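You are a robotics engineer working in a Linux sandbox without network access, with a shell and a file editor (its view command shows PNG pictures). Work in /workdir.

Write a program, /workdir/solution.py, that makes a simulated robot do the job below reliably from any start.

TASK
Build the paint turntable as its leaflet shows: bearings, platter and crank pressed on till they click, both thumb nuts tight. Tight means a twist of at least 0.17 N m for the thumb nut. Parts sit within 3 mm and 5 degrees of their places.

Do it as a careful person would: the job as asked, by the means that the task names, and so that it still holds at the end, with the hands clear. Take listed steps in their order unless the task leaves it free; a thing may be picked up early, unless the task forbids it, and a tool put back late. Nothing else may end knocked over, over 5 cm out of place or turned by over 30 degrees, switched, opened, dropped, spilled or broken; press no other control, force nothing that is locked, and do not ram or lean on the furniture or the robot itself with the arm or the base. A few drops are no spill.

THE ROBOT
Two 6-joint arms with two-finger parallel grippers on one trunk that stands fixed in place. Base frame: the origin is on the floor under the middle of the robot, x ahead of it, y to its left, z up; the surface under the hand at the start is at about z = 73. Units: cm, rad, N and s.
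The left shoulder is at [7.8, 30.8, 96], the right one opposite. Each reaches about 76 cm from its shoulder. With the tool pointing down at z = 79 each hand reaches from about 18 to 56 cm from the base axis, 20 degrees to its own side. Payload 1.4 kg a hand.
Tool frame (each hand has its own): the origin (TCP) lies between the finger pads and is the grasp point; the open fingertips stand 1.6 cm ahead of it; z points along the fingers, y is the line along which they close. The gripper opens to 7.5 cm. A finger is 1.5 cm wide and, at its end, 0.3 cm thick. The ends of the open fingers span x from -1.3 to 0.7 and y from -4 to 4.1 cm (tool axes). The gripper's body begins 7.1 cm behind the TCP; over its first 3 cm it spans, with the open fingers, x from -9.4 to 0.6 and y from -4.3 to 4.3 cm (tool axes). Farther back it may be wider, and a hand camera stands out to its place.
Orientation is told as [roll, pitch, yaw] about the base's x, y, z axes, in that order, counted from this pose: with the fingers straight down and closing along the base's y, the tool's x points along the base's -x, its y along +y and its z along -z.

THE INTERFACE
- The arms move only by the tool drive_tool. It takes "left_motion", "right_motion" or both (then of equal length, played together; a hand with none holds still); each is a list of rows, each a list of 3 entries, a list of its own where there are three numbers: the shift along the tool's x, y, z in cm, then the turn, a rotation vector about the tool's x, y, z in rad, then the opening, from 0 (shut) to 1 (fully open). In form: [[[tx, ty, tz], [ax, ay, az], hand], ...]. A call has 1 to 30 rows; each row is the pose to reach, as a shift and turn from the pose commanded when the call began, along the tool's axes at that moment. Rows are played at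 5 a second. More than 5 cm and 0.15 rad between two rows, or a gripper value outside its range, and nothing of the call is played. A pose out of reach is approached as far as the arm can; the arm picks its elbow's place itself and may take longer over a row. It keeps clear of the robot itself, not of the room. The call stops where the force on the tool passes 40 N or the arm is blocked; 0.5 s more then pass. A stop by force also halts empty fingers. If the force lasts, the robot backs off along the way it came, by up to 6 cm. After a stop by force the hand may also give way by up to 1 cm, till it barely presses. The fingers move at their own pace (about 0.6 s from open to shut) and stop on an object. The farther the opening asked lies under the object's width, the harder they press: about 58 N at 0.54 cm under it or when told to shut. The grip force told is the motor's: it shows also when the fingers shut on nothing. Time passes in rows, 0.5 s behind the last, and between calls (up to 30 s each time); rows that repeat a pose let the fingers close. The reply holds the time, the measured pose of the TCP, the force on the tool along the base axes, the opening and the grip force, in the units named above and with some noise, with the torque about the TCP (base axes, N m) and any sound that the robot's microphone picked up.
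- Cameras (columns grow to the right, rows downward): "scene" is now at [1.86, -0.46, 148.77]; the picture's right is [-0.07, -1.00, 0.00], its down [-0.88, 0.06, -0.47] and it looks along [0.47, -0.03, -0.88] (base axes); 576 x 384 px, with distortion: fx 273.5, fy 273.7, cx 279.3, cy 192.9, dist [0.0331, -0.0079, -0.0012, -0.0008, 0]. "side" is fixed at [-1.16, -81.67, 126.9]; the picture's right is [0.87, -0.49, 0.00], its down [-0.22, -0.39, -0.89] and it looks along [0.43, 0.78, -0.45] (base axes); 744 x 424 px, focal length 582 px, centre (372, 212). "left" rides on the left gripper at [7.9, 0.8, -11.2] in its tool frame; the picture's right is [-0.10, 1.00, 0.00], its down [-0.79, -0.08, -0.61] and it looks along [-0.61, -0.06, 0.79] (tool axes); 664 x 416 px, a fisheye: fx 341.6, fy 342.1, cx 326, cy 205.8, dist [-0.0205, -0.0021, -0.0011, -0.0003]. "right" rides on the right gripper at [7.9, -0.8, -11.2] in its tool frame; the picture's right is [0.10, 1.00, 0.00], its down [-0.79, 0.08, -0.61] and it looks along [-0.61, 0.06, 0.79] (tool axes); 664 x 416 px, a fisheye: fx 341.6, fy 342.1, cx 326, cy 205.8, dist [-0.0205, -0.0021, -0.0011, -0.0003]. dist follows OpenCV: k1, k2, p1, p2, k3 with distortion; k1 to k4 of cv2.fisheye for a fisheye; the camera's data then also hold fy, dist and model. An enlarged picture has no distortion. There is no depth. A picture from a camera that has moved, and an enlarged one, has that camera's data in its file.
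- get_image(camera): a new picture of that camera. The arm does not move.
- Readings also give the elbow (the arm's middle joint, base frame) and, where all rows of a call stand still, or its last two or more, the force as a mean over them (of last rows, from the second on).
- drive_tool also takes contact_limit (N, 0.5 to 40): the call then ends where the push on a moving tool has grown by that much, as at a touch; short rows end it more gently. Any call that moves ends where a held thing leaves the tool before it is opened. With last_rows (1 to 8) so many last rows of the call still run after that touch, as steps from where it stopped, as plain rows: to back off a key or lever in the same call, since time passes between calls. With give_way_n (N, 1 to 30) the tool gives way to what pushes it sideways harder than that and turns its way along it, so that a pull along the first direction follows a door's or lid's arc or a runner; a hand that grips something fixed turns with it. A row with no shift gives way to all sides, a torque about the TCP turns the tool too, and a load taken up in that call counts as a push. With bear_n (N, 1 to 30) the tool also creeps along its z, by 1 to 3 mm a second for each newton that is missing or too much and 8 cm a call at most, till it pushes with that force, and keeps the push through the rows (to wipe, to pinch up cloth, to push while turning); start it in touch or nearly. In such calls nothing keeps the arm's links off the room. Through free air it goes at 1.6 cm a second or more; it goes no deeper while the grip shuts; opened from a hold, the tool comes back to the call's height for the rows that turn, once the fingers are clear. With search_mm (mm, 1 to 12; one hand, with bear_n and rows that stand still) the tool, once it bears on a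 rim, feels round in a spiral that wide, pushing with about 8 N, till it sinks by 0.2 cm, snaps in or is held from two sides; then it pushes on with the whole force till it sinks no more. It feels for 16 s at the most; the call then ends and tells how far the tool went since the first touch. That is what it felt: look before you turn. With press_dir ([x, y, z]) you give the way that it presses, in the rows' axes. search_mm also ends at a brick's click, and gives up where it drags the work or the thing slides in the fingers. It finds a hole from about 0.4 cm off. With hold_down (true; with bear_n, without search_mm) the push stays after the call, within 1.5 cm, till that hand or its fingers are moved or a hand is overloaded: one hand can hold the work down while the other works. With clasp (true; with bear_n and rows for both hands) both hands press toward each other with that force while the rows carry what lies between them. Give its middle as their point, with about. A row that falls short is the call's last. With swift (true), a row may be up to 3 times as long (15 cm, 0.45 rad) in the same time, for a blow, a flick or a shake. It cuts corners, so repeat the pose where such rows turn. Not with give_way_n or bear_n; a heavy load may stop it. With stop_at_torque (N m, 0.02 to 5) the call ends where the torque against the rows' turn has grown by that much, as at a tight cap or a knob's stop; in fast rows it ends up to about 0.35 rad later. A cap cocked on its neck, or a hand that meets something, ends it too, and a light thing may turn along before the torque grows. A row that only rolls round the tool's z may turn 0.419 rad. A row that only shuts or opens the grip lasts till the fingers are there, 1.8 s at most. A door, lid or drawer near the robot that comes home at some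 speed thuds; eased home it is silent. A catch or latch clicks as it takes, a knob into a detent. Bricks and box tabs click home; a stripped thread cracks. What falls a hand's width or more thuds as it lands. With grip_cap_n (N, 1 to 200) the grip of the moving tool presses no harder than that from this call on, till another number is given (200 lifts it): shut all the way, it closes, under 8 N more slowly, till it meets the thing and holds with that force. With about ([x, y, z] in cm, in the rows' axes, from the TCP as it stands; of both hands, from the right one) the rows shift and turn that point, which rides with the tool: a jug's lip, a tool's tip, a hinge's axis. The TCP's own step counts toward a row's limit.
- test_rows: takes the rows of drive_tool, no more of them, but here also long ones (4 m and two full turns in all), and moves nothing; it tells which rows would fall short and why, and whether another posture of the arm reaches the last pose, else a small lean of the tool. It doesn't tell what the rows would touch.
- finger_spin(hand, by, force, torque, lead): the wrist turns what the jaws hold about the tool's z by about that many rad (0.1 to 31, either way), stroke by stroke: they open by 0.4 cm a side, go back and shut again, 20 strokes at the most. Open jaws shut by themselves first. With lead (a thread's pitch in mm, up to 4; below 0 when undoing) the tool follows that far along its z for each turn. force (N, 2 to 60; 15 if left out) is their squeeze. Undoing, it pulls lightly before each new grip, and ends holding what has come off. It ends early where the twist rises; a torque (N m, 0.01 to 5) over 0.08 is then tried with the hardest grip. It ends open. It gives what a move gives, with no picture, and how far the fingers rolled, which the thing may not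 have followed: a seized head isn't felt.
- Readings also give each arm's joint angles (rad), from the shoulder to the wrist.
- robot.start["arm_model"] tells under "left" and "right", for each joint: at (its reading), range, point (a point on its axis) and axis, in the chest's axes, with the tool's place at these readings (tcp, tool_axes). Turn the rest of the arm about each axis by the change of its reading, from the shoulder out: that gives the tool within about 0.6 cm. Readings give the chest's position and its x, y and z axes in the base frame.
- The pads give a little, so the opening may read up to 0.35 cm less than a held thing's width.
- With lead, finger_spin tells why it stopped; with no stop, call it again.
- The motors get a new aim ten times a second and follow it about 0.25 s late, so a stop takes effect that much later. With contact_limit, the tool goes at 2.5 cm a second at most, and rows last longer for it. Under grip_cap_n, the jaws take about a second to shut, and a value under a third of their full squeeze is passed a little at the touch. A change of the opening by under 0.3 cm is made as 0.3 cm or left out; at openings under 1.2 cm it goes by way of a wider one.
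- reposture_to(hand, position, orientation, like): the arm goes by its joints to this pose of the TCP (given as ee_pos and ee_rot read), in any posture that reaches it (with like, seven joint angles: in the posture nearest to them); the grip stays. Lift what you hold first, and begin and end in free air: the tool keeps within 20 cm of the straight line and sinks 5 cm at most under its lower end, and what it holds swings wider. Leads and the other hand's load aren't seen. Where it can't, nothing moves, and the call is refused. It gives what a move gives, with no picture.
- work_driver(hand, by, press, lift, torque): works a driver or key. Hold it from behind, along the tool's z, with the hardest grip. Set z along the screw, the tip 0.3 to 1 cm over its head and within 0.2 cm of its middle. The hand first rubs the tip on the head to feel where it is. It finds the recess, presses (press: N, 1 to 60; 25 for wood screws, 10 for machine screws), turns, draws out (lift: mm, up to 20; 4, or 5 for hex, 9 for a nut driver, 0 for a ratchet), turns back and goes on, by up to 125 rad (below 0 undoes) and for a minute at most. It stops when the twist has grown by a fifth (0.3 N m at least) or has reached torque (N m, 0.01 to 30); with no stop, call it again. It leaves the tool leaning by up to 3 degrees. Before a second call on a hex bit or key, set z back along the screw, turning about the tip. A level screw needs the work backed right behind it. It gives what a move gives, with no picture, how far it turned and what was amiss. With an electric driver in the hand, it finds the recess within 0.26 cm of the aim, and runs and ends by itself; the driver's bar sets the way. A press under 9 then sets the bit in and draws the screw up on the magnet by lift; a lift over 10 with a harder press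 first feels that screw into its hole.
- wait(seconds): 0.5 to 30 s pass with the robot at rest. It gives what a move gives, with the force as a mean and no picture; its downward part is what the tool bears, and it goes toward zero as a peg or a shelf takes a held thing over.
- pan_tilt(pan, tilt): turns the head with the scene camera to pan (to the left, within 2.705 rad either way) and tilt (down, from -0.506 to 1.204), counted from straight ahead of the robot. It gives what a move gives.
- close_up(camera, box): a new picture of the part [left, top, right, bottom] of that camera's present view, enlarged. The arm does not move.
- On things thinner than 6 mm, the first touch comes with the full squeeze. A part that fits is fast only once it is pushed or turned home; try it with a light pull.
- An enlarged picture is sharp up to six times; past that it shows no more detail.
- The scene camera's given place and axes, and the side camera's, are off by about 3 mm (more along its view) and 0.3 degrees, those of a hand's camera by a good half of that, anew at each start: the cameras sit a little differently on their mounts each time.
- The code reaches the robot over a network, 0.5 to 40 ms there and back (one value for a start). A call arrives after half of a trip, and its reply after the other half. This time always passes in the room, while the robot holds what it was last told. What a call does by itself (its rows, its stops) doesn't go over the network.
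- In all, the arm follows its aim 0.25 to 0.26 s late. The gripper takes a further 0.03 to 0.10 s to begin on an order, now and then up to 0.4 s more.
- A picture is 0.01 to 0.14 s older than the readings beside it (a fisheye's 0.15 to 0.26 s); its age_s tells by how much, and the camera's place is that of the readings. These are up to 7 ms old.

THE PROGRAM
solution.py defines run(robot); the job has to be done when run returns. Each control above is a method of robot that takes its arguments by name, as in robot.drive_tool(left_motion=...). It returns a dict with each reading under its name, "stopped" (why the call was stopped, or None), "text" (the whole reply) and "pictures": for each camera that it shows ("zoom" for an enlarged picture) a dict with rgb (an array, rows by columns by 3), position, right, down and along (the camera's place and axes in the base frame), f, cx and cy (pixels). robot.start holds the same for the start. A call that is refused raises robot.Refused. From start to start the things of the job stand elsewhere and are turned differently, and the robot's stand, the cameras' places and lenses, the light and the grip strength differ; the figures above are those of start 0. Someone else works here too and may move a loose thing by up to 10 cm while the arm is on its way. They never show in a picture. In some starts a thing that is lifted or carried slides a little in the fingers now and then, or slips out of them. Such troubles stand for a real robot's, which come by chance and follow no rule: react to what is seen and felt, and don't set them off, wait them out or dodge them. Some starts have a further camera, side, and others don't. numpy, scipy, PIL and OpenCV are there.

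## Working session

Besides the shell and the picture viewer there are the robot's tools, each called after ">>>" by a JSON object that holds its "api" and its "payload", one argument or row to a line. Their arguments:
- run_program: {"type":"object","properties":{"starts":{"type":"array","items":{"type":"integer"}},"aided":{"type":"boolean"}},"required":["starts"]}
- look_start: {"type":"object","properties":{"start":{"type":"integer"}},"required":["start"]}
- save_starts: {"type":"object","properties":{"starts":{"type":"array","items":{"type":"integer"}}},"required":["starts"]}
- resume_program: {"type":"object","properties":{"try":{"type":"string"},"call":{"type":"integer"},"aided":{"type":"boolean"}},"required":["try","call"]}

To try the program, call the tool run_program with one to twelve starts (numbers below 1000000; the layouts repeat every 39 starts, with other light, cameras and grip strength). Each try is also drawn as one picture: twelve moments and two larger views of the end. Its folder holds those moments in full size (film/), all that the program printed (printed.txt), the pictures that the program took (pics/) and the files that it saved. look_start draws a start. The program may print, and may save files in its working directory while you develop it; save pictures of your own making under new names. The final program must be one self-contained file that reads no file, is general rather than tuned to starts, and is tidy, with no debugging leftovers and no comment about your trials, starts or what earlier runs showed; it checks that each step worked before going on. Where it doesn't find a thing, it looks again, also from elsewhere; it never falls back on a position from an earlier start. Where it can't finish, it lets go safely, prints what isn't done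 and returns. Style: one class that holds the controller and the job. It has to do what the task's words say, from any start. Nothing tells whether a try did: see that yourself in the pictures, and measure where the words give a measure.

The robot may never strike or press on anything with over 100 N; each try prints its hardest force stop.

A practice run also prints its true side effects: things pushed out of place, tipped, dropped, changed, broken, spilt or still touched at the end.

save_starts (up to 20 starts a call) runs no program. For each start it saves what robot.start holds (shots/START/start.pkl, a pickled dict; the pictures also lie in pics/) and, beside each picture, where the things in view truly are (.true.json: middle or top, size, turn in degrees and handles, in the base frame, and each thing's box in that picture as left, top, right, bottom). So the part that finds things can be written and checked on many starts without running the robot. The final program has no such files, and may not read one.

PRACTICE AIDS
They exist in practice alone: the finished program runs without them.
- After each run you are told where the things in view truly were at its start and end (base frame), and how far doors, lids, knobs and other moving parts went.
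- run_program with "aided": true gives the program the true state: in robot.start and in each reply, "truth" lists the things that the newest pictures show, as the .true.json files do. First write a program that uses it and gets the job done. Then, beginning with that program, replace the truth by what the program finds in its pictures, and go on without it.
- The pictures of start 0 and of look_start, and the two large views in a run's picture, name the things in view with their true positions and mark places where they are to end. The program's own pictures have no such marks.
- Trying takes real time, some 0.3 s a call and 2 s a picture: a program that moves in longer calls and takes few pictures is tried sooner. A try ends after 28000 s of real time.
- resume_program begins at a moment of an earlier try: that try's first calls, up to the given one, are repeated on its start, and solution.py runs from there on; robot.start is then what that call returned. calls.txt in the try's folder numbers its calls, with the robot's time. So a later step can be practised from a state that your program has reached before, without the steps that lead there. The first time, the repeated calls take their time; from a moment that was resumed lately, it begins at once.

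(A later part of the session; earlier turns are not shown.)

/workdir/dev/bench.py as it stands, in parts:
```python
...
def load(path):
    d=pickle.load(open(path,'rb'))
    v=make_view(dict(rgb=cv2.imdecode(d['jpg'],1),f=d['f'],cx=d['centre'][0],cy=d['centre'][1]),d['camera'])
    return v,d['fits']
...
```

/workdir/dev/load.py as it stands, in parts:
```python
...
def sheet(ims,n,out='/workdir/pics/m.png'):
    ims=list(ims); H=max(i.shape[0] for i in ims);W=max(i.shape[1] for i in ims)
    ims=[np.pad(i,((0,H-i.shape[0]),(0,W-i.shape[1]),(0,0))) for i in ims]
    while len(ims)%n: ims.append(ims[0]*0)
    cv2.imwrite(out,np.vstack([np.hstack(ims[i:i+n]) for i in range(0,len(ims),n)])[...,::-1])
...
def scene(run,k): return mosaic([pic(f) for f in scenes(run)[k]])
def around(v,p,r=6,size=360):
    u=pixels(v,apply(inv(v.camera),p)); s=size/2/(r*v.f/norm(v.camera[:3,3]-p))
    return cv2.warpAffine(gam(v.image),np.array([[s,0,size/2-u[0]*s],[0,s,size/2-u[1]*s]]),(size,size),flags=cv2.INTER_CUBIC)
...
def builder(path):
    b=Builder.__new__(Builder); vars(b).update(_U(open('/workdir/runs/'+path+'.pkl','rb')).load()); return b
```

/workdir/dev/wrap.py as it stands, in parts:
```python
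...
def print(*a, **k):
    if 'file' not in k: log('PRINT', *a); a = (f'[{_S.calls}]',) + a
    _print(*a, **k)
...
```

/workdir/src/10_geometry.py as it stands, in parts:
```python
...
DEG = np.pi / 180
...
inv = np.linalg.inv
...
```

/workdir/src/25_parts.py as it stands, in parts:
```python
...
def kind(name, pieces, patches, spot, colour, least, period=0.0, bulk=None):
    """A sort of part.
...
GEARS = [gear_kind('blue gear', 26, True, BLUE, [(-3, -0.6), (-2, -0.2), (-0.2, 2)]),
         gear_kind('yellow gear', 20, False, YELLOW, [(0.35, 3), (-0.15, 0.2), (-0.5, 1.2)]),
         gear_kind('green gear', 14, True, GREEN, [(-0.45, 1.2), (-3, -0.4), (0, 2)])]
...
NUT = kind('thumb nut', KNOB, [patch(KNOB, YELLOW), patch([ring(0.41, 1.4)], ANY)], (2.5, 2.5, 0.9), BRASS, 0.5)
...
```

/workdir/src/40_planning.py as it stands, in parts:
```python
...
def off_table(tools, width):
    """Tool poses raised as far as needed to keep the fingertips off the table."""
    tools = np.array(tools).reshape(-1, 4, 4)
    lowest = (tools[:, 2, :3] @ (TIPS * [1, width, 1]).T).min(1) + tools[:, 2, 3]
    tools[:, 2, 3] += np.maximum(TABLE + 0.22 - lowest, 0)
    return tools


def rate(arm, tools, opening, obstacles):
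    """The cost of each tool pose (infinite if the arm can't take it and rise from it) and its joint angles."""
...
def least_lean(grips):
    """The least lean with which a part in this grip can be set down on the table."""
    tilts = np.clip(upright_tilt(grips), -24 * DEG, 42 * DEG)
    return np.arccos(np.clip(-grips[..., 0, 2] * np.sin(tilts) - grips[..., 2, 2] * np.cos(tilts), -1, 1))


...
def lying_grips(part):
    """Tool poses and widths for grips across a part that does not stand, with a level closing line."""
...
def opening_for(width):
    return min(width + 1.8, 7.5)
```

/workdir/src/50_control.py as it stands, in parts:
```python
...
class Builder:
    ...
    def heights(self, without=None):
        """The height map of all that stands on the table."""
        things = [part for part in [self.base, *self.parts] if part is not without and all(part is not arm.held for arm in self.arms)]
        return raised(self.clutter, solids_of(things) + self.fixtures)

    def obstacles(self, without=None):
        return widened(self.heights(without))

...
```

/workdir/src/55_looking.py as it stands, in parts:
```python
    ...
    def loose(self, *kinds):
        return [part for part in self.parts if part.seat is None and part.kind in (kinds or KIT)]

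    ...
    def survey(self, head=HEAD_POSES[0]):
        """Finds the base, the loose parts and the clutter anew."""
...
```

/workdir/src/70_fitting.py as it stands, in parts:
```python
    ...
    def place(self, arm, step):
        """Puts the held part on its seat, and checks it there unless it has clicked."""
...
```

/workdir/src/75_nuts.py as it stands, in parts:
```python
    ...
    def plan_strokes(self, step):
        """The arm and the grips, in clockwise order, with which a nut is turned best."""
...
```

```bash
cd /workdir && cat dev/wrap.py dev/x5.py dev/load.py mk.sh lg.sh sub.py; cat dev/t28.py dev/t29.py; ls runs | tail -30
```

```text
# ======================= dev wrapper =======================
import pickle, os, sys, time, traceback, functools
np.set_printoptions(precision=2, suppress=True, linewidth=200)
_LOG = open('log.txt', 'w'); _S = SimpleNamespace(calls=0, clock=0, depth=0, b=None, pic=0, view=None, truth=None)
def log(*a): print(f'[{_S.calls:4d} {_S.clock:6.1f}] ' + ' ' * _S.depth + ' '.join(str(x) for x in a), file=_LOG, flush=True)
class _Robot:
    def __init__(s, r): s.r = r; s.start = r.start; s.Refused = r.Refused
    def __getattr__(s, n):
        f = getattr(s.r, n)
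        def g(**k):
            _S.calls += 1; rep = f(**k); _S.clock = rep.get('clock', _S.clock)
            if rep.get('truth'): _S.truth = rep['truth']
            if n != 'close_up':
                extra = [l for l in rep['text'].split('\n') if l.strip() and not l.startswith(('left_', 'right_', 'clock', 'chest', 'head', 'right joints allow', 'left joints allow'))]
                if rep.get('stopped') or extra or n not in ('drive_tool', 'wait'): log('  >', n, rep.get('stopped'), ' / '.join(extra)[:400])
            return rep
        return g
def _gam(im): return (255 * (np.clip(im, 0, 255) / 255) ** .8).astype(np.uint8)
_fit = fit
def fit(view, guesses, patches, reach, spread, blockers=()):
    m = _fit(view, guesses, patches, reach, spread, blockers)
    if hasattr(view, 'n'):
        d = twist(inv(guesses[0]) @ m.place)
        log(f'fit pic{view.n} score {m.score:.2f} n {m.count} d(mm) {d[:3]*10} (deg) {d[3:]/DEG} at {m.place[:3,3]} lean {lean(m.place)/DEG:.1f}')
        mask = np.zeros(view.image.shape[:2], np.uint8)
        for pl, pc in blockers: paint(view, pl, pc, mask)
        for p in pixels(view, outline(view, m.place, patches, mask)[0]):
            cv2.circle(view.drawn, tuple(np.round(p * 16).astype(int)), 10, (255, 0, 255), -1, cv2.LINE_AA, 4)
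        cv2.imwrite(f'v{view.n:03d}.jpg', view.drawn[..., ::-1])
        view.fits.append(dict(guesses=guesses, reach=reach, spread=spread, blockers=blockers, patches=patches, place=m.place, score=m.score))
        pickle.dump(dict(jpg=view.jpg, camera=view.camera, f=view.f, centre=view.centre, fits=view.fits), open(f'v{view.n:03d}.pkl', 'wb'))
    return m
_look = Builder.look
def _look2(self, arm, point, radius):
    raw = {}; cu = self.robot.close_up
    class R:
        def close_up(s, **k): r = cu(**k); raw['p'] = r['pictures']['zoom']; return r
        def wait(s, **k): return keep.wait(**k)
    keep = self.robot; self.robot = R()
    try: v = _look(self, arm, point, radius)
    finally: self.robot = keep
    v.n = _S.calls; v.drawn = _gam(v.image); v.fits = []; v.jpg = cv2.imencode('.jpg', raw['p']['rgb'], [1, 97])[1]
    cv2.imwrite(f'v{v.n:03d}.jpg', v.drawn[..., ::-1])
    return v
Builder.look = _look2
def _short(x):
    if isinstance(x, SimpleNamespace) and hasattr(x, 'width') and hasattr(x, 'cost'): return '%s %s c%.1f w%.1f tilt%.0f at %s lean %.0f' % (x.arm.name, x.part.kind.name, x.cost, x.width, np.arccos(-x.tool[2, 2]) / DEG, x.part.place[:3, 3], lean(x.part.place) / DEG)
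    if isinstance(x, SimpleNamespace) and hasattr(x, 'holds'): return '%s c%.1f n%d tilt%.0f' % (x.arm.name, x.cost, len(x.holds), np.arccos(-x.holds[0][2, 2]) / DEG)
    if isinstance(x, SimpleNamespace): return getattr(x, 'name', None) or getattr(getattr(x, 'kind', None), 'name', None) or 'ns'
    if callable(x): return 'f'
    if isinstance(x, np.ndarray): return str(x[:3, 3]) if x.shape == (4, 4) else str(x) if x.size < 8 else 'arr'
    if isinstance(x, (list, tuple)): return '[' + ','.join(_short(y) for y in x[:3]) + ']'
    return f'{x:.2f}' if isinstance(x, float) else str(x)[:30]
def _trace(name):
    f = getattr(Builder, name)
    def g(self, *a, **k):
        head = name + '(' + ', '.join(_short(x) for x in a if name not in ('observe', 'sink', 'push', 'push_home') or not isinstance(x, np.ndarray)) + ')'; leaf = name in LEAF; c0 = _S.calls
        if not leaf: log(head)
        _S.depth += 1
        try: r = f(self, *a, **k)
        except Exception as e:
            log('!!', name, type(e).__name__, e) if not getattr(e, 'told', 0) else None; e.told = 1; raise
        finally: _S.depth -= 1
        tail = ''
        if a and hasattr(a[0], 'read'):
            arm = a[0]; t = self.tool_of(arm)
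            tail = (f"tcp {t[:3,3]} " if name in ('glide', 'travel', 'wiggle', 'anchor') else '') + f"w {arm.width} F {self.reply[arm.name+'_wrist_force']}"
            if name == 'twist_on': tail += f' tip {apply(t, [0, 0, 1.6]) - a[1]}'
            if name == 'glide': e = twist(inv(a[1]) @ t); tail += f' err(mm) {(t-a[1])[:3,3]*10} deg {e[3:]/DEG}'
            if name == 'nudge': tail += f' pulses {_S.calls-c0} d(mm) {(apply(t,a[1])-a[2])*10} brk {arm.breakaway[3:]/DEG}'
            if name == 'travel': tail += f' q {arm.read/DEG} miss {(arm.read-a[1])/DEG}'
            if name == 'calibrate': tail = f'offset {arm.offset/DEG} mount {arm.mount[:3,3]} origin {arm.origin} base {self.base.place[:3,3]} {heading(self.base.place)/DEG:.1f} fr {arm.friction/DEG} sag {arm.sag/DEG}'
            if arm.held and self.base and name in ('lower', 'line_up', 'observe', 'sink', 'push'):
                base = r[0] if name in ('line_up', 'observe') else getattr(_S, 'base', self.base.place); _S.base = base
                l = inv(base) @ t @ arm.grip; tail += f' part {l[:3,3]} lean {lean(l)/DEG:.1f} hd {heading(l)/DEG:.1f}'
        if name == 'inspect': tail = f'seat {a[1].part.seat[2,3]:.2f} base {r[:3,3]} {heading(r)/DEG:.1f} w {a[0].width}'; r0, r = r, None
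        if name in ('survey', 'collect'): tail = 'missing ' + ','.join(k.name for k in self.missing()) + (f' base {self.base.place[:3,3]} {heading(self.base.place)/DEG:.1f}' if name == 'survey' else '')
        if name == 'carry_out': checkpoint(self)
        if leaf or name in TAIL: log(head if leaf else '=' + name, '' if r is None or name in ('observe', 'line_up') else '-> ' + _short(r), tail)
        return r0 if name == 'inspect' else r
    setattr(Builder, name, g)
LEAF = {'glide', 'nudge', 'travel', 'lower', 'push', 'sink', 'observe', 'plan_strokes', 'twist_on', 'wiggle', 'inspect', 'plan_put_down', 'anchor'}
TAIL = {'calibrate', 'survey', 'collect'}
QUIET = set('take_readings tool_of speeds_of play paced follow path_through obstacles heights pushing look assembly set_base check_hold look_at_work see_grip see_base see_part rise scene_view loose fitted relax settle parked park hover own_fingers missing view_from_above nearly_seated seating_costs plan put_down_poses stroke persist build prepare see_seat'.split())
_print = print
def print(*a, **k):
    if 'file' not in k: log('PRINT', *a); a = (f'[{_S.calls}]',) + a
    _print(*a, **k)
for _n in list(vars(Builder)):
    if not _n.startswith('_') and _n not in QUIET and callable(getattr(Builder, _n)): _trace(_n)
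_KINDS = {k.name: k for k in KIT}
class _P(pickle.Pickler):
    def persistent_id(s, o): return o.name if any(o is k for k in KIT) else None
class _U(pickle.Unpickler):
    def persistent_load(s, n): return _KINDS[n]
def checkpoint(b):
    d = {k: v for k, v in vars(b).items() if k != 'robot'}
    d['lenses'] = {n: dict(p, rgb=np.zeros(p['rgb'].shape[:2] + (0,), np.uint8)) for n, p in d['lenses'].items()}
    _P(open(f'ck{_S.calls:04d}.pkl', 'wb')).dump(d); log('CHECKPOINT', _S.calls)
def restore(robot, path):
    b = Builder.__new__(Builder); vars(b).update(_U(open(path, 'rb')).load()); b.robot = _Robot(robot); _S.calls = int(path[-8:-4]); return b
def truth(b, name, arm=None):
    r = b.robot.get_image(camera=(arm or b.arms[0]).name)
    for t in r.get('truth') or []:
        if name in t['name']: log('TRUTH', {k: v for k, v in t.items() if k not in ('box', 'size')})
def where(b, arm, base, tag=''):
    t = b.tool_of(arm); l = inv(base) @ t
    log(tag, 'tip', apply(l, [0, 0, 1.6]), 'lean', round(180 - lean(l) / DEG, 1), 'F', b.reply[arm.name + '_wrist_force'], 'T', b.reply[arm.name + '_wrist_torque'], 'w', arm.width, 'aim-read', (arm.aim - arm.read) / DEG)
def side(b, point, r=4.0, cam='side'):
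    p = b.lenses[cam]; c = apply(inv(camera_of(p)), point); u = np.array([p['cx'], p['cy']]) + p['f'] * c[:2] / c[2]; h = r * p['f'] / c[2]
    z = b.robot.close_up(camera=cam, box=[int(u[0] - 1.5 * h), int(u[1] - h), int(u[0] + 1.5 * h), int(u[1] + h)])['pictures']['zoom']
    cv2.imwrite(f's{_S.calls:03d}.jpg', _gam(z['rgb'])[..., ::-1])
def check(b, arm, base, step):
    v = b.look_at_work(arm); keep = arm.grip.copy(), b.base.place.copy()
    b.see_grip(arm, v, 0.2); base = b.see_base(arm, v, base, 0.4, [0.1, 0.1, 0.1, 0.005, 0.005, 0.005])
    l = inv(base) @ b.tool_of(arm) @ arm.grip; d = l[:3, 3] - [step.seat[0, 3], 0, 0]; ray = (inv(base) @ v.camera)[:3, 3] - l[:3, 3]; ray /= norm(ray)
    log('CHECK', step.kind.name, 'off(mm)', d * 10, 'lean', round(lean(l) / DEG, 1), 'hd', round(heading(l) / DEG, 1), 'ray', ray, 'F', b.reply[arm.name + '_wrist_force'])
    return base
def tour(b, arm, targets, radius=9, dist=19, poses=((0, 0), (-0.9, 0.2), (0.9, 0.2), (0, 0.5), (-1.6, 0), (1.6, 0))):
    """views for measuring: pickles (jpg, camera, f, centre, tool, width)"""
    out = []; ob = b.obstacles(); ray = np.array([-np.sin(0.3), 0, np.cos(0.3)])
    for c in targets:
        br = np.arctan2(*(c - arm.points[0])[1::-1])
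        for sw, tilt in poses:
            for d in (dist, dist + 3, dist + 6, dist + 10):
                t = tool_pose(c, br + sw, tilt) @ pose(-arm.mount[:3, 3] - d * ray); q, room = solve_joints(arm, t, offset=arm.offset); di, h = gaps(ob, t[None], hand_points(7.5))
                if room[0] > .08 and di.min() > 1.5 and h.min() > 4 and platform_gaps(arm, q, hand_points(7.5))[0] > 0.2:
                    b.travel(arm, q[0], 7.5); v = b.look(arm, c, radius)
                    out.append(dict(jpg=v.jpg, camera=v.camera, f=v.f, centre=v.centre, tool=b.tool_of(arm), width=arm.width, target=c)); break
    pickle.dump(dict(views=out, base=b.base.place, parts=[(p.kind.name, p.place, p.seat) for p in b.parts]), open('tour.pkl', 'wb'))
def run(robot):
    t0 = time.time()
    try: Builder(_Robot(robot)).build()
    except Exception: log(traceback.format_exc()); raise
    finally: log('real', round(time.time() - t0), 'cpu', round(time.process_time()), 'rss', __import__('resource').getrusage(0).ru_maxrss // 1000)
import glob,pickle,time,sys,os
for _f in sorted(glob.glob('/workdir/src/*.py')): exec(compile(open(_f).read(),_f,'exec')) if os.path.basename(_f)<'50' else None
exec(compile(''.join(open(_f).read() for _f in sorted(glob.glob('/workdir/src/[5-9]*.py'))),'cls','exec'))
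sys.path.insert(0,'/workdir')
from summ2 import things_of
np.set_printoptions(precision=2,suppress=True,linewidth=170)
def dec(p):
    p=dict(p); p['rgb']=cv2.imdecode(p['png'],1); return p
def rec_of(s): return pickle.load(open(sorted(glob.glob(f'/workdir/runs/01[5-9]_start{s}/rec.pkl'))[-1],'rb'))
def gam(im): return (255*(np.clip(im,0,255)/255)**.8).astype(np.uint8)
def dots(im,u,col=(255,0,255),r=10):
    for p in u:
        if np.abs(p).max()<5000: cv2.circle(im,tuple(np.round(p*16).astype(int)),r,col,-1,cv2.LINE_AA,4)
    return im
def crop(view,place,patches,size=360,hidden=None,text='',grow=1.3):
    u=pixels(view,outline(view,place,patches)[0])
    if len(u)==0: u=np.array([[0,0],view.image.shape[1::-1]])
    c=(u.min(0)+u.max(0))/2; s=(u.max(0)-u.min(0)).max()*grow+10; sc=size/s
    M=np.array([[sc,0,size/2-c[0]*sc],[0,sc,size/2-c[1]*sc]])
    im=cv2.warpAffine(gam(view.image),M,(size,size),flags=cv2.INTER_CUBIC)
    u=pixels(view,outline(view,place,patches,hidden)[0]); dots(im,u*sc+M[:,2],r=8)
    for i,t in enumerate(text.split('\n')): cv2.putText(im,t,(3,13+14*i),0,.42,(0,0,0),3);cv2.putText(im,t,(3,13+14*i),0,.42,(255,255,0),1)
    return im
def sheet(ims,n,out='/workdir/pics/m.png'):
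    ims=list(ims); H=max(i.shape[0] for i in ims);W=max(i.shape[1] for i in ims)
    ims=[np.pad(i,((0,H-i.shape[0]),(0,W-i.shape[1]),(0,0))) for i in ims]
    while len(ims)%n: ims.append(ims[0]*0)
    cv2.imwrite(out,np.vstack([np.hstack(ims[i:i+n]) for i in range(0,len(ims),n)])[...,::-1])
import json
def scenes(run):
    out=[]
    for f in sorted(glob.glob(f'/workdir/runs/{run}/pics/*zoom.json')):
        j=json.load(open(f))
        if j['position'][2]>140: out.append(f)
    return [out[i:i+6] for i in range(0,len(out),6)]
def pic(f): return dict(json.load(open(f)),rgb=cv2.imread(f[:-4]+'png')[...,::-1])
def scene(run,k): return mosaic([pic(f) for f in scenes(run)[k]])
def around(v,p,r=6,size=360):
    u=pixels(v,apply(inv(v.camera),p)); s=size/2/(r*v.f/norm(v.camera[:3,3]-p))
    return cv2.warpAffine(gam(v.image),np.array([[s,0,size/2-u[0]*s],[0,s,size/2-u[1]*s]]),(size,size),flags=cv2.INTER_CUBIC)
class _U(pickle.Unpickler):
    def persistent_load(s,n): return {k.name:k for k in KIT}[n]
def builder(path):
    b=Builder.__new__(Builder); vars(b).update(_U(open('/workdir/runs/'+path+'.pkl','rb')).load()); return b
#!/bin/sh
# mk.sh [dev script]: builds solution.py from src (with the dev wrapper and script if one is given)
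cd /workdir
if [ -n "$1" ]; then cat src/[1-8]*.py dev/wrap.py "$1" > solution.py; else cat src/*.py > solution.py; fi
python -m py_compile solution.py
#!/bin/sh
# lg.sh [run dir or ''] [extra exclude pattern] [from call] [to call]
R=${1:-$(ls -d /workdir/runs/* | tail -1)}
grep -v "glide(\|travel(\|nudge(\|fit pic.*score 0\.[4-9]\|let_go\|get_image\|line_up(r\|line_up(l\|${2:-zzzz}" $R/log.txt | awk -v a=${3:-0} -v b=${4:-99999} '{n=substr($0,2,4)+0; if(n>=a&&n<=b) print}' | sed 's/  */ /g; s/\[ /[/g' | cut -c1-170
def sub(p,a,b):
    import glob
    p=glob.glob(f'/workdir/src/{p}*')[0] if p[0].isdigit() else '/workdir/'+p
    s=open(p).read(); assert a in s,(p,a); open(p,'w').write(s.replace(a,b))
def cut(p,a,b,new):
    """replace from marker a up to (not including) marker b"""
    import glob
    p=glob.glob(f'/workdir/src/{p}*')[0] if p[0].isdigit() else '/workdir/'+p
    s=open(p).read(); i=s.index(a); j=s.index(b,i+1) if b else len(s); open(p,'w').write(s[:i]+new+s[j:])
import re,glob,numpy as np
np.set_printoptions(precision=1,suppress=True,linewidth=200)
A=[];B=[]
for f in sorted(glob.glob('/workdir/runs/03[568]*/log.txt')):
    L=open(f).read().split('\n'); st=None
    for l in L:
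        if 'pick(' in l and '!!' not in l: st=0
        elif st is not None and 'glide(' in l and re.search(r'\], 5\) +tcp',l):
            e=[float(x) for x in re.search(r'err\(mm\) \[([^\]]*)\]',l)[1].split()]; t=[float(x) for x in re.search(r'tcp \[([^\]]*)\]',l)[1].split()]
            r=np.hypot(t[0]-7.8,t[1]-(30.8 if 'left' in l else -30.8))
            (A if st==0 else B).append(e+[r]); st+=1
            if st==2: st=None
for X in (np.array(A),np.array(B)):
    for lo,hi in ((0,40),(40,50),(50,57),(57,99)):
        x=X[(X[:,3]>=lo)&(X[:,3]<hi)]; print(lo,hi,len(x),'z',np.percentile(x[:,2],[0,3,10,50,90,97,100]),'xy',np.percentile(np.hypot(x[:,0],x[:,1]),[50,90,100]))
exec(open('/workdir/dev/load.py').read())
v=scene('038_start26',3); t=against_table(v); p=np.array([22.6,-14.3,74.2])
ims=[around(v,p)]
print(spots(v,t,NUT,np.abs(GRID-[22,-14]).max(2)<8,3))
for turns in attitudes(NUT,0):
    m=fit(v,[resting(v,NUT,x,p,73) for x in turns],NUT.patches,1.2,[.8,.8,.8,.02,.02,.1]); print(m.score,lean(m.place)/DEG); ims.append(crop(v,m.place,NUT.patches))
print(sighting(v,t,NUT,p,0,73,[]).score)
v=scene('038_start3',-1); ims.append(around(v,np.array([61.5,7.7,74.5])))
sheet(ims,4)
022_start12
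023_start12
024_start12
025_start12
026_start12
027_start12
028_start12
029_start12
030_start12
031_start12
032_start12
033_start12
034_start12
035_start12
035_start7
036_start0
036_start1
036_start2
036_start21
036_start26
036_start4
036_start5
037_start1
038_start1
038_start21
038_start26
038_start3
038_start35
038_start37
038_start5
```

```bash
cd /workdir && grep -n -B14 -A3 "out of reach" runs/038_start21/log.txt | grep -v "fit pic" | sed 's/  */ /g' | cut -c1-330 | head -60; grep -h "out of reach" runs/03[3-8]*/log.txt | grep ">" | cut -c1-400 | head
```

```text
693-[ 617 741.0] screw_down(thumb nut)
694-[ 617 741.0] plan_strokes(thumb nut) -> left c7.2 n21 tilt16 
695-[ 618 747.1] travel(right, [-1.35 0.05 1.8 1.15 1.57 0. ]) tcp [ 11.81 -57.85 97.1 ] w 3.25 F [2.0, -5.0, 2.0] q [-77.43 2.93 102.61 66.16 90.27 -0.13] miss [-0.09 0.06 -0.53 0.27 0.27 -0.13]
696-[ 619 752.5] travel(left, [0.58 1.04 0.85 1.14 1.87 1.32], 3.80) tcp [49.65 2.65 82.21] w 3.82 F [1.4, -1.3, 2.2] q [ 33.76 60.95 46.39 65.53 107.22 75.63] miss [ 0.45 1.16 -2.04 0.11 -0.09 0.09]
699-[ 621 753.5] inspect(left, thumb nut) seat 3.44 base [46.52 -5.65 74.4 ] -106.2 w 3.82
700-[ 622 755.9] glide(left, [48.98 3.29 80.25], 4) tcp [48.78 3.32 79.81] w 3.82 F [9.5, -7.0, -1.6] err(mm) [-2.05 0.34 -4.35] deg [-0.38 0.21 0.28]
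701-[ 623 762.2] twist_on(left, [49.16 3.44 77.87]) -> 0.14 w 2.34 F [-11.1, 5.6, 0.1] tip [-0.2 -0.17 0.18]
704-[ 626 769.2] inspect(left, thumb nut) seat 3.39 base [46.31 -5.77 74.39] -106.5 w 3.82
705-[ 627 771.0] glide(left, [48.81 3.17 80.17], 4) tcp [49.04 3.29 80.71] w 3.82 F [0.9, 0.1, 2.4] err(mm) [2.26 1.2 5.39] deg [ 0.37 0.06 -0.44]
706-[ 628 777.3] twist_on(left, [48.98 3.32 77.79]) -> 0.13 w 2.31 F [-9.8, 6.0, 1.2] tip [-0.07 -0.33 0.87]
707:[ 629 778.7] > drive_tool None left hand out of reach, approached as far as the arm can: row 1 (row 1: the arm can't take that pose from this posture; short by 0.0 cm and 0.052 rad)
708:[ 629 778.7] !! screw_down Setback the left arm stopped: out of reach
709:[ 629 778.7] PRINT Setback: the left arm stopped: out of reach.
710-[ 629 778.7] free_hands()
711-[ 631 782.5] glide(left, [48.25 3.85 83.37], 5) tcp [47.23 4.5 81.74] w 4.81 F [-0.8, 0.3, -3.1] err(mm) [-10.16 6.58 -16.35] deg [ 0.84 0.29 -0.3 ]
712-[ 633 784.2] > reposture_to None 
--
720-[ 641 791.6] carry_out(thumb nut)
721-[ 641 791.6] screw_down(thumb nut)
722-[ 641 791.6] plan_strokes(thumb nut) -> left c6.9 n21 tilt16 
723-[ 642 801.2] travel(left, [0.59 1.02 0.88 1.12 1.87 1.32], 3.80) tcp [48.77 3.01 82.35] w 3.82 F [-8.5, 6.2, 0.6] q [ 33.92 58.19 51.31 63.86 107.16 75.73] miss [ 0.13 -0.41 0.62 -0.54 -0.17 -0.01]
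726-[ 644 802.2] inspect(left, thumb nut) seat 3.29 base [46.35 -5.56 74.51] -105.3 w 3.82
727-[ 645 804.9] glide(left, [48.65 3.45 80.17], 4) tcp [48.49 3.46 79.84] w 3.82 F [0.9, -1.2, 2.3] err(mm) [-1.6 0.18 -3.29] deg [-0.31 0.26 -0.02]
728-[ 646 811.3] twist_on(left, [48.83 3.59 77.79]) -> 0.14 w 2.34 F [-10.3, 4.8, 0.0] tip [-0.13 -0.19 0.24]
731-[ 650 819.4] inspect(left, thumb nut) seat 3.26 base [46.13 -5.75 74.48] -105.5 w 3.85
732-[ 651 821.2] glide(left, [48.48 3.24 80.11], 4) tcp [48.59 3.43 80.31] w 3.85 F [-0.4, 0.9, 2.6] err(mm) [1.06 1.89 1.99] deg [-0.21 -0.02 -0.34]
733-[ 652 827.7] twist_on(left, [48.65 3.39 77.73]) -> 0.07 w 2.29 F [-9.1, 5.3, 1.8] tip [-0.03 -0.32 0.79]
734:[ 653 829.1] > drive_tool None left hand out of reach, approached as far as the arm can: row 1 (row 1: the arm can't take that pose from this posture; short by 0.0 cm and 0.052 rad)
735:[ 653 829.1] !! screw_down Setback the left arm stopped: out of reach
736:[ 653 829.1] PRINT Setback: the left arm stopped: out of reach.
737-[ 653 829.1] free_hands()
738-[ 655 832.7] glide(left, [48.24 3.82 83.71], 5) tcp [47.48 4.45 81.79] w 4.78 F [-1.7, 1.2, -3.7] err(mm) [ -7.59 6.23 -19.16] deg [ 0.49 0.17 -0.29]
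739-[ 657 834.5] > reposture_to None 
--
747-[ 665 841.9] carry_out(thumb nut)
748-[ 665 841.9] screw_down(thumb nut)
749-[ 665 841.9] plan_strokes(thumb nut) -> left c6.8 n21 tilt16 
750-[ 666 851.6] travel(left, [0.59 1.01 0.91 1.11 1.87 1.34], 3.80) tcp [48.55 2.9 82.45] w 3.8 F [-10.1, 8.0, -1.1] q [ 34.13 57.59 52.22 63.68 107.13 77. ] miss [ 0.2 -0.1 -0.2 -0.2 -0.27 0.15]
753-[ 668 852.6] inspect(left, thumb nut) seat 3.27 base [46.33 -5.5 74.42] -105.2 w 3.8
754-[ 669 854.8] glide(left, [48.63 3.48 80.09], 4) tcp [48.72 3.49 80.18] w 3.8 F [-0.9, -1.0, 2.6] err(mm) [0.92 0.1 0.92] deg [ 0.45 -0. -0.1 ]
755-[ 670 861.2] twist_on(left, [48.8 3.64 77.71]) -> 0.12 w 2.31 F [-7.5, 3.6, 1.7] tip [-0.18 -0.44 0.53]
758-[ 673 868.4] inspect(left, thumb nut) seat 3.27 base [46.15 -5.7 74.28] -105.3 w 3.82
759-[ 674 870.2] glide(left, [48.48 3.26 79.99], 4) tcp [48.78 3.52 80.02] w 3.82 F [1.1, -0.2, 2.5] err(mm) [3.06 2.68 0.32] deg [-0.02 0.08 -0.5 ]
760-[ 675 876.6] twist_on(left, [48.64 3.43 77.61]) -> 0.09 w 2.34 F [-10.9, 5.0, 1.6] tip [-0.12 -0.46 0.55]
761:[ 676 877.9] > drive_tool None left hand out of reach, approached as far as the arm can: row 1 (row 1: the arm can't take that pose from this posture; short by 0.0 cm and 0.052 rad)
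762:[ 676 877.9] !! screw_down Setback the left arm stopped: out of reach
763:[ 676 877.9] PRINT Setback: the left arm stopped: out of reach.
764-[ 676 877.9] free_hands()
765-[ 678 881.8] glide(left, [48.04 4.3 82.92], 5) tcp [47.66 5.28 80.49] w 4.86 F [0.5, -0.6, -3.9] err(mm) [ -3.81 9.83 -24.26] deg [ 0.07 0.16 -0.78]
766-[ 681 884.6] > reposture_to None 
[ 629  778.7]     > drive_tool None left hand out of reach, approached as far as the arm can: row 1 (row 1: the arm can't take that pose from this posture; short by 0.0 cm and 0.052 rad)
[ 653  829.1]     > drive_tool None left hand out of reach, approached as far as the arm can: row 1 (row 1: the arm can't take that pose from this posture; short by 0.0 cm and 0.052 rad)
[ 676  877.9]     > drive_tool None left hand out of reach, approached as far as the arm can: row 1 (row 1: the arm can't take that pose from this posture; short by 0.0 cm and 0.052 rad)
```

```bash
cd /workdir && ls runs/038_start21 | grep ck; sed -n 626,631p runs/038_start21/calls.txt | cut -c1-400; cat > dev/t32.py <<'E'
exec(open('/workdir/dev/load.py').read())
b=builder('038_start21/ck0752')
for s in b.steps: print(s.kind.name,s.done,s.turns)
st=[s for s in b.steps if s.kind is NUT]
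for s in st:
    if s.part:
        p=b.plan_strokes(s); print(p.arm.name); print((p.angles/DEG)[::4]); print(p.arm.offset/DEG,p.arm.sag/DEG,p.arm.friction/DEG,p.arm.limits.T/DEG)
E
python dev/t32.py
```

```text
ck0121.pkl
ck0176.pkl
ck0233.pkl
ck0274.pkl
ck0327.pkl
ck0437.pkl
ck0479.pkl
ck0520.pkl
ck0568.pkl
ck0752.pkl
ck0903.pkl
ck0947.pkl
ck1022.pkl
626 769.2 s close_up
627 771.0 s drive_tool
628 777.3 s drive_tool
629 778.7 s drive_tool
630 780.0 s drive_tool
631 782.5 s drive_tool
bearing True 0.0
bearing True 0.0
bearing True 0.0
blue gear True 0.0
yellow gear True 0.0
green gear True 0.0
sleeve True 0.0
sleeve True 0.0
cover True 0.0
thumb nut False 6.250000000000001
thumb nut False 0.0
platter False 0.0
crank False 0.0
left
[[ 33.91  58.23  57.14  58.93 107.47  78.03]
 [ 33.75  54.8   63.95  48.05 103.65  47.2 ]
 [ 33.46  53.02  67.62  41.74  96.65  17.39]
 [ 33.11  52.88  67.9   41.22  88.38 -11.84]
 [ 32.8   54.38  64.8   46.59  81.01 -41.49]
 [ 32.62  57.54  58.49  56.83  76.53 -72.16]]
[-1.3   0.26  0.53  1.57 -1.82 -0.24] [-0.26  0.07  0.12 -0.05  0.17  0.09] [0.12 1.26 0.7  0.59 0.7  0.61] [[-148.    -88.     24.06  -88.      2.   -118.  ]
 [ 173.    118.    175.     88.    178.    118.  ]]
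```

```bash
cd /workdir && ls runs/038_start3 runs/038_start37 runs/038_start26 | grep "ck\|:"; ./lg.sh runs/038_start3 "fit pic" | tail -42 | head -30; cat dev/t20.py
```

```text
runs/038_start26:
ck0103.pkl
ck0151.pkl
ck0198.pkl
ck0251.pkl
ck0291.pkl
ck0346.pkl
ck0381.pkl
ck0416.pkl
ck0507.pkl
ck0658.pkl
runs/038_start3:
ck0096.pkl
ck0167.pkl
ck0278.pkl
ck0320.pkl
ck0365.pkl
runs/038_start37:
ck0101.pkl
ck0151.pkl
ck0199.pkl
ck0271.pkl
ck0333.pkl
ck0375.pkl
ck0410.pkl
ck0451.pkl
ck0494.pkl
ck0621.pkl
ck0786.pkl
ck0856.pkl
[459 556.6] =survey missing base [46.5 -13.28 74.6 ] -88.3
[459 556.6] carry_out(green gear)
[459 556.6] fetch(green gear)
[459 556.6] set_aside([green gear], green gear)
[459 556.6] !! set_aside Setback the green gear is out of reach
[459 556.6] PRINT Setback: the green gear is out of reach.
[459 556.6] free_hands()
[459 556.6] survey([-0.12,1.12])
[460 563.1] > pan_tilt None 
[466 563.1] collect(ns, arr)
[466 563.1] =collect missing 
[466 563.1] =survey missing base [46.5 -13.28 74.6 ] -88.3
[466 563.1] carry_out(green gear)
[466 563.1] fetch(green gear)
[466 563.1] set_aside([green gear], green gear)
[466 563.1] !! set_aside Setback the green gear is out of reach
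[466 563.1] PRINT Setback: the green gear is out of reach.
[466 563.1] free_hands()
[466 563.1] survey([-0.12,0.96])
[467 569.5] > pan_tilt None 
[473 569.5] collect(ns, arr)
[473 569.5] =collect missing 
[473 569.5] =survey missing base [46.5 -13.28 74.6 ] -88.3
[473 569.5] carry_out(green gear)
[473 569.5] fetch(green gear)
[473 569.5] set_aside([green gear], green gear)
[473 569.5] !! set_aside Setback the green gear is out of reach
[473 569.5] PRINT Setback: the green gear is out of reach.
[473 569.5] free_hands()
[473 569.5] survey([-0.12,1.04])
# offline planning of the whole job on a layout
exec(open('/workdir/dev/load.py').read())
class R:
    def __init__(s, st): s.start = st
for s in map(int, sys.argv[1:]):
    st = pickle.load(open(f'/workdir/shots/{s}/start.pkl', 'rb')); st.setdefault('text', '')
    b = Builder(R(st)); f = f'/workdir/dev/sv{s}.pkl'; t0 = time.time()
    if not os.path.exists(f):
        v = mosaic([dec(p) for p in rec_of(s)['tiles']]); b.scene_view = lambda *a: v; b.survey()
        pickle.dump(([(KIT.index(p.kind), p.place) for p in [b.base] + b.parts], b.clutter, b.bare), open(f, 'wb'))
    P, b.clutter, b.bare = pickle.load(open(f, 'rb')); P = [SimpleNamespace(kind=KIT[k], place=p, seat=None) for k, p in P]; b.base, b.parts = P[0], P[1:]
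    for a in b.arms: a.read = PARK.copy()
    o = f'{s}:'
    for step in b.steps:
        o += ' ' + step.kind.name[:2]
        if not b.loose(step.kind): o += '-'; continue
        for k in range(3):
            plan = min((b.plan(p, step) for p in b.loose(step.kind)), key=lambda p: p.cost)
            if np.isfinite(plan.cost): o += f'{plan.arm.name[0].upper()}{plan.cost:.0f}' 
            if plan.cost < 30: break
            pl = min((b.plan(p) for p in b.loose(step.kind)), key=lambda p: p.cost)
            if np.isinf(pl.cost): o += '[UNREACH]'; break
            a = pl.arm; a.held, a.span, a.grip = pl.part, pl.width, squared(step.kind, inv(pl.tool) @ pl.part.place, apply(inv(pl.part.place) @ pl.tool, PAD)); a.read = solve_joints(a, pl.tool)[0][0]
            try: t = b.plan_put_down(a, step)
            except Setback: o += '[NOROOM]'; a.held = None; break
            p = t @ a.grip; a.held = None; a.read = PARK.copy()
            o += f'[{a.name[0]}{pl.cost:.0f} w{pl.width:.1f} l{lean(p)/DEG:.0f}]'; pl.part.place = p if lean(p) > step.kind.hold.settles + .09 else pose((*p[:2, 3], TABLE)) @ spin(heading(inv(swung(p)) @ p))
        if step.kind is COVER: b.fixtures.append((plan.part.place, COVER_REST))
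        plan.part.seat = step.seat; step.part = plan.part; b.set_base(b.base.place)
        if step.kind is NUT:
            try: q = b.plan_strokes(step); o += f'/{q.arm.name[0]}{q.cost:.0f}n{len(q.holds)}t{np.arccos(-q.holds[0][2,2])/DEG:.0f}'
            except Setback: o += '/NOSTROKE'
    print(o, f'{time.time()-t0:.0f}s', flush=True)
```

```bash
cd /workdir && cat > dev/t33.py <<'E'
exec(open('/workdir/dev/load.py').read())
b=builder('038_start3/ck0365')
v=scene('038_start3',-1); b.scene_view=lambda *a:v; b.survey()
for p in b.loose(): print(p.kind.name,p.place[:3,3],p.place[:3,2],round(p.score,2))
g=b.loose(GEARS[2])[0]
obs=b.obstacles(g)
opts=lying_grips(g); tools=off_table(np.array([t for t,w in opts]),opening_for(opts[0][1])); grips=inv(tools)@g.place
for arm in b.arms:
    c,a=rate(arm,tools,opening_for(opts[0][1]),obs); print(arm.name); print(c.reshape(2,-1)); 
print((least_lean(grips)/DEG).reshape(2,-1))
h=b.heights(); im=cv2.applyColorMap(np.clip(h*25,0,255).astype(np.uint8),cv2.COLORMAP_JET)[::-1,::-1]
sheet([around(v,g.place[:3,3],12,500),cv2.resize(im[...,::-1],None,fx=1.5,fy=1.5)],2)
E
python dev/t33.py
```

```text
cover [ 37.2  -14.41  74.26] [0. 0. 1.] 0.53
green gear [62.13 10.01 74.58] [-0.05 -1.   -0.01] 0.6
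platter [42.61  5.74 73.02] [-0.02 -0.    1.  ] 0.51
crank [ 58.19 -27.3   74.  ] [-0.84 -0.54  0.02] 0.7
sleeve [57.47  2.83 73.  ] [0. 0. 1.] 0.79
sleeve [52.5   7.81 73.  ] [0. 0. 1.] 0.78
thumb nut [ 47.85 -35.15  73.  ] [ 0. -0.  1.] 0.65
thumb nut [ 56.45 -15.66  73.  ] [0. 0. 1.] 0.62
right
[[inf inf inf inf inf inf inf inf inf inf inf inf inf inf inf inf inf inf inf inf inf inf]
 [inf inf inf inf inf inf inf inf inf inf inf inf inf inf inf inf inf inf inf inf inf inf]]
left
[[inf inf inf inf inf inf inf inf inf inf inf inf inf inf inf inf inf inf inf inf inf inf]
 [inf inf inf inf inf inf inf inf inf inf inf inf inf inf inf inf inf inf inf inf inf inf]]
[[ 20.86  24.86  28.86  32.86  36.86  40.86  44.86  48.86  52.86  56.86  60.86  64.86  68.86  72.86  76.86  80.86  84.86  88.86  92.86  96.86 100.86 104.86]
 [ 94.86  90.86  86.86  82.86  78.86  74.86  70.86  66.86  62.86  58.86  54.86  50.86  46.86  42.86  38.86  34.86  30.86  26.86  22.86  18.86  14.86  10.86]]
```

View /workdir/pics/m.png

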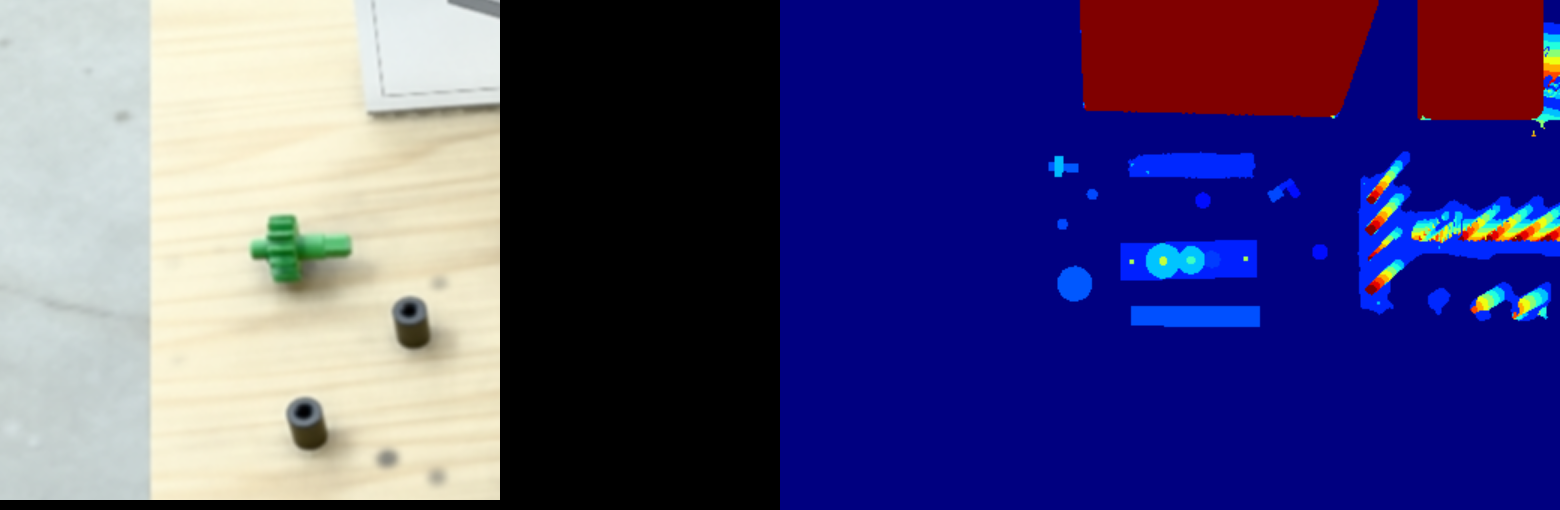

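```bash
cd /workdir && tail -qn1 runs/038*/log.txt; cp -r src dev/src_ctx7; grep -n "slip\|not in the fingers\|left the tool" runs/03[5-8]*/log.txt | grep PRINT | cut -c1-150
```

```text
[1395 2059.4] real 3413 cpu 133 rss 257
[1023 1526.2] real 2579 cpu 102 rss 260
[ 966 1363.5] real 2050 cpu 157 rss 234
[ 480  575.9] real 798 cpu 79 rss 236
[ 902 1372.0] real 2353 cpu 76 rss 283
[ 873 1335.4] real 2341 cpu 76 rss 232
[ 999 1504.5] real 2595 cpu 91 rss 294
runs/035_start12/log.txt:672:[ 602  727.1] PRINT Setback: the right arm stopped: stopped in row 6 (right hand): the held thing left the tool; the comm
runs/035_start12/log.txt:725:[ 651  817.3] PRINT Setback: the right arm stopped: stopped in row 6 (right hand): the held thing left the tool; the comm
runs/035_start12/log.txt:753:[ 675  862.7] PRINT Setback: the right arm stopped: stopped in row 6 (right hand): the held thing left the tool; the comm
runs/036_start5/log.txt:727:[ 644  918.1] PRINT Setback: the right arm stopped: stopped in row 2 (right hand): the held thing left the tool; the comma
runs/036_start5/log.txt:748:[ 661  948.3] PRINT Setback: the right arm stopped: stopped in row 14 (right hand): the held thing left the tool; the comm
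runs/036_start5/log.txt:774:[ 683  993.9] PRINT Setback: the right arm stopped: stopped in row 20 (right hand): the held thing left the tool; the comm
runs/038_start1/log.txt:767:[ 703  872.9] PRINT Setback: the right arm stopped: stopped in row 6 (right hand): the held thing left the tool; the comma
runs/038_start26/log.txt:751:[ 670  944.5] PRINT Setback: the right arm stopped: stopped in row 6 (right hand): the held thing left the tool; the comm
```

```bash
cd /workdir && tail -qn1 runs/03[567]*/log.txt; free -m; cat /sys/fs/cgroup/memory.max 2>/dev/null; cat /sys/fs/cgroup/memory.peak 2>/dev/null; df -h /workdir | tail -1; du -sh runs; sed -n '745,756p' runs/038_start26/log.txt | sed 's/  */ /g' | cut -c1-260;  sed -n '760,770p' runs/038_start1/log.txt | sed 's/  */ /g' | cut -c1-260
```

```text
[1100 1597.8] real 2730 cpu 88 rss 236
[1050 1501.8] real 2132 cpu 63 rss 295
[1158 1673.3] real 2965 cpu 103 rss 266
[ 227  360.7] real 406 cpu 48 rss 240
[1235 1831.2] real 3513 cpu 91 rss 234
[ 423  563.8] real 670 cpu 59 rss 247
[ 411  517.1] real 654 cpu 60 rss 235
[1427 2095.5] real 4325 cpu 148 rss 248
[1268 1941.7] real 3769 cpu 122 rss 234
[ 260  453.0] PRINT Not done: bearing, bearing, bearing, blue gear, yellow gear, green gear, sleeve, sleeve, cover, thumb nut, thumb nut, platter, crank.
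               total        used        free      shared  buff/cache   available
Mem:            3984         373        3535          13         320        3611
Swap:              0           0           0
/dev/vda        252G  6.1G   76G   8% /
4.3G	runs
[ 663 936.3] glide(right, [ 21.39 -16. 76.52], 5) tcp [ 21.35 -16.2 76.43] w 4.22 F [-0.4, 0.6, 3.1] err(mm) [-0.45 -1.99 -0.84] deg [ 0.19 -0.02 -0.03]
[ 665 937.3] fit pic665 score 0.47 n 208 d(mm) [-0.01 0.36 -0.5 ] (deg) [-0.03 1.51 2.67] at [ 20.97 -15.86 72.62] lean 2.2
[ 666 938.9] glide(right, [ 21.45 -15.96 74.94], 5) tcp [ 21.59 -16. 74.85] w 4.22 F [-4.7, -0.1, 3.1] err(mm) [ 1.45 -0.36 -0.85] deg [ 0.09 -0.11 0.17]
[ 668 941.0] nudge(right, [0.1 0. 1.15], [ 21.01 -15.85 73.87]) w 4.22 F [-0.6, 1.5, 0.1] pulses 2 d(mm) [ 0.2 -0.28 0.51] brk [1.12 1.22 0.9 ]
[ 670 944.5] > drive_tool stopped in row 6 (right hand): the held thing left the tool; the commanded pose is now the measured one stopped in row 6 (right hand): the held thing left the tool; the commanded pose is now the measured one
[ 670 944.5] !! glide Setback the right arm stopped: stopped in row 6 (right hand): the held thing left the tool; the commanded pose is now the measured one
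[ 670 944.5] PRINT Setback: the right arm stopped: stopped in row 6 (right hand): the held thing left the tool; the commanded pose is now the measured one.
[ 670 944.5] free_hands()
[ 672 947.8] glide(right, [ 21.5 -15.98 83.7 ], 5) tcp [ 21.59 -16. 83.65] w 0.0 F [-0.6, 0.8, -3.1] err(mm) [ 0.89 -0.1 -0.56] deg [-0.11 -0. 0. ]
[ 674 949.5] > reposture_to None 
[ 674 949.5] anchor(right) tcp [ 21.56 -16. 83.65] w 0.0 F [-0.7, -0.9, 0.3]
[ 674 949.5] survey([-0.12,1.04])
[ 695 862.2] fit pic695 score 0.63 n 216 d(mm) [-2.55 -0.71 -0.19] (deg) [-1.68 -0.57 1.07] at [ 45.2 -29.01 72.98] lean 1.8
[ 696 864.5] glide(right, [ 45.01 -28.31 76.63], 5) tcp [ 45.04 -28.53 76.56] w 4.13 F [0.6, -0.7, 3.7] err(mm) [ 0.26 -2.22 -0.79] deg [0.24 0.38 0.46]
[ 698 865.5] fit pic698 score 0.65 n 213 d(mm) [-0.29 0.48 -0.98] (deg) [0.38 0.39 1.25] at [ 45.17 -28.96 72.88] lean 1.3
[ 699 867.2] glide(right, [ 44.99 -28.28 74.94], 5) tcp [ 44.96 -28.39 74.78] w 4.13 F [-2.9, -2.8, 2.2] err(mm) [-0.37 -1.14 -1.58] deg [ 0.18 -0.06 0.03]
[ 701 869.3] nudge(right, [0.1 0. 1.15], [ 45.17 -28.94 74.01]) w 4.13 F [-0.8, -0.7, -1.4] pulses 2 d(mm) [-0.86 -0.49 -1.98] brk [1.1 1.76 0.87]
[ 703 872.9] > drive_tool stopped in row 6 (right hand): the held thing left the tool; the commanded pose is now the measured one stopped in row 6 (right hand): the held thing left the tool; the commanded pose is now the measured one
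[ 703 872.9] !! glide Setback the right arm stopped: stopped in row 6 (right hand): the held thing left the tool; the commanded pose is now the measured one
[ 703 872.9] PRINT Setback: the right arm stopped: stopped in row 6 (right hand): the held thing left the tool; the commanded pose is now the measured one.
[ 703 872.9] free_hands()
[ 705 876.2] glide(right, [ 45.13 -28.33 83.62], 5) tcp [ 45.41 -28.3 83.95] w 0.0 F [0.0, -0.1, -4.2] err(mm) [2.83 0.33 3.34] deg [-0.21 0.05 0.23]
[ 708 879.1] > reposture_to None 
```

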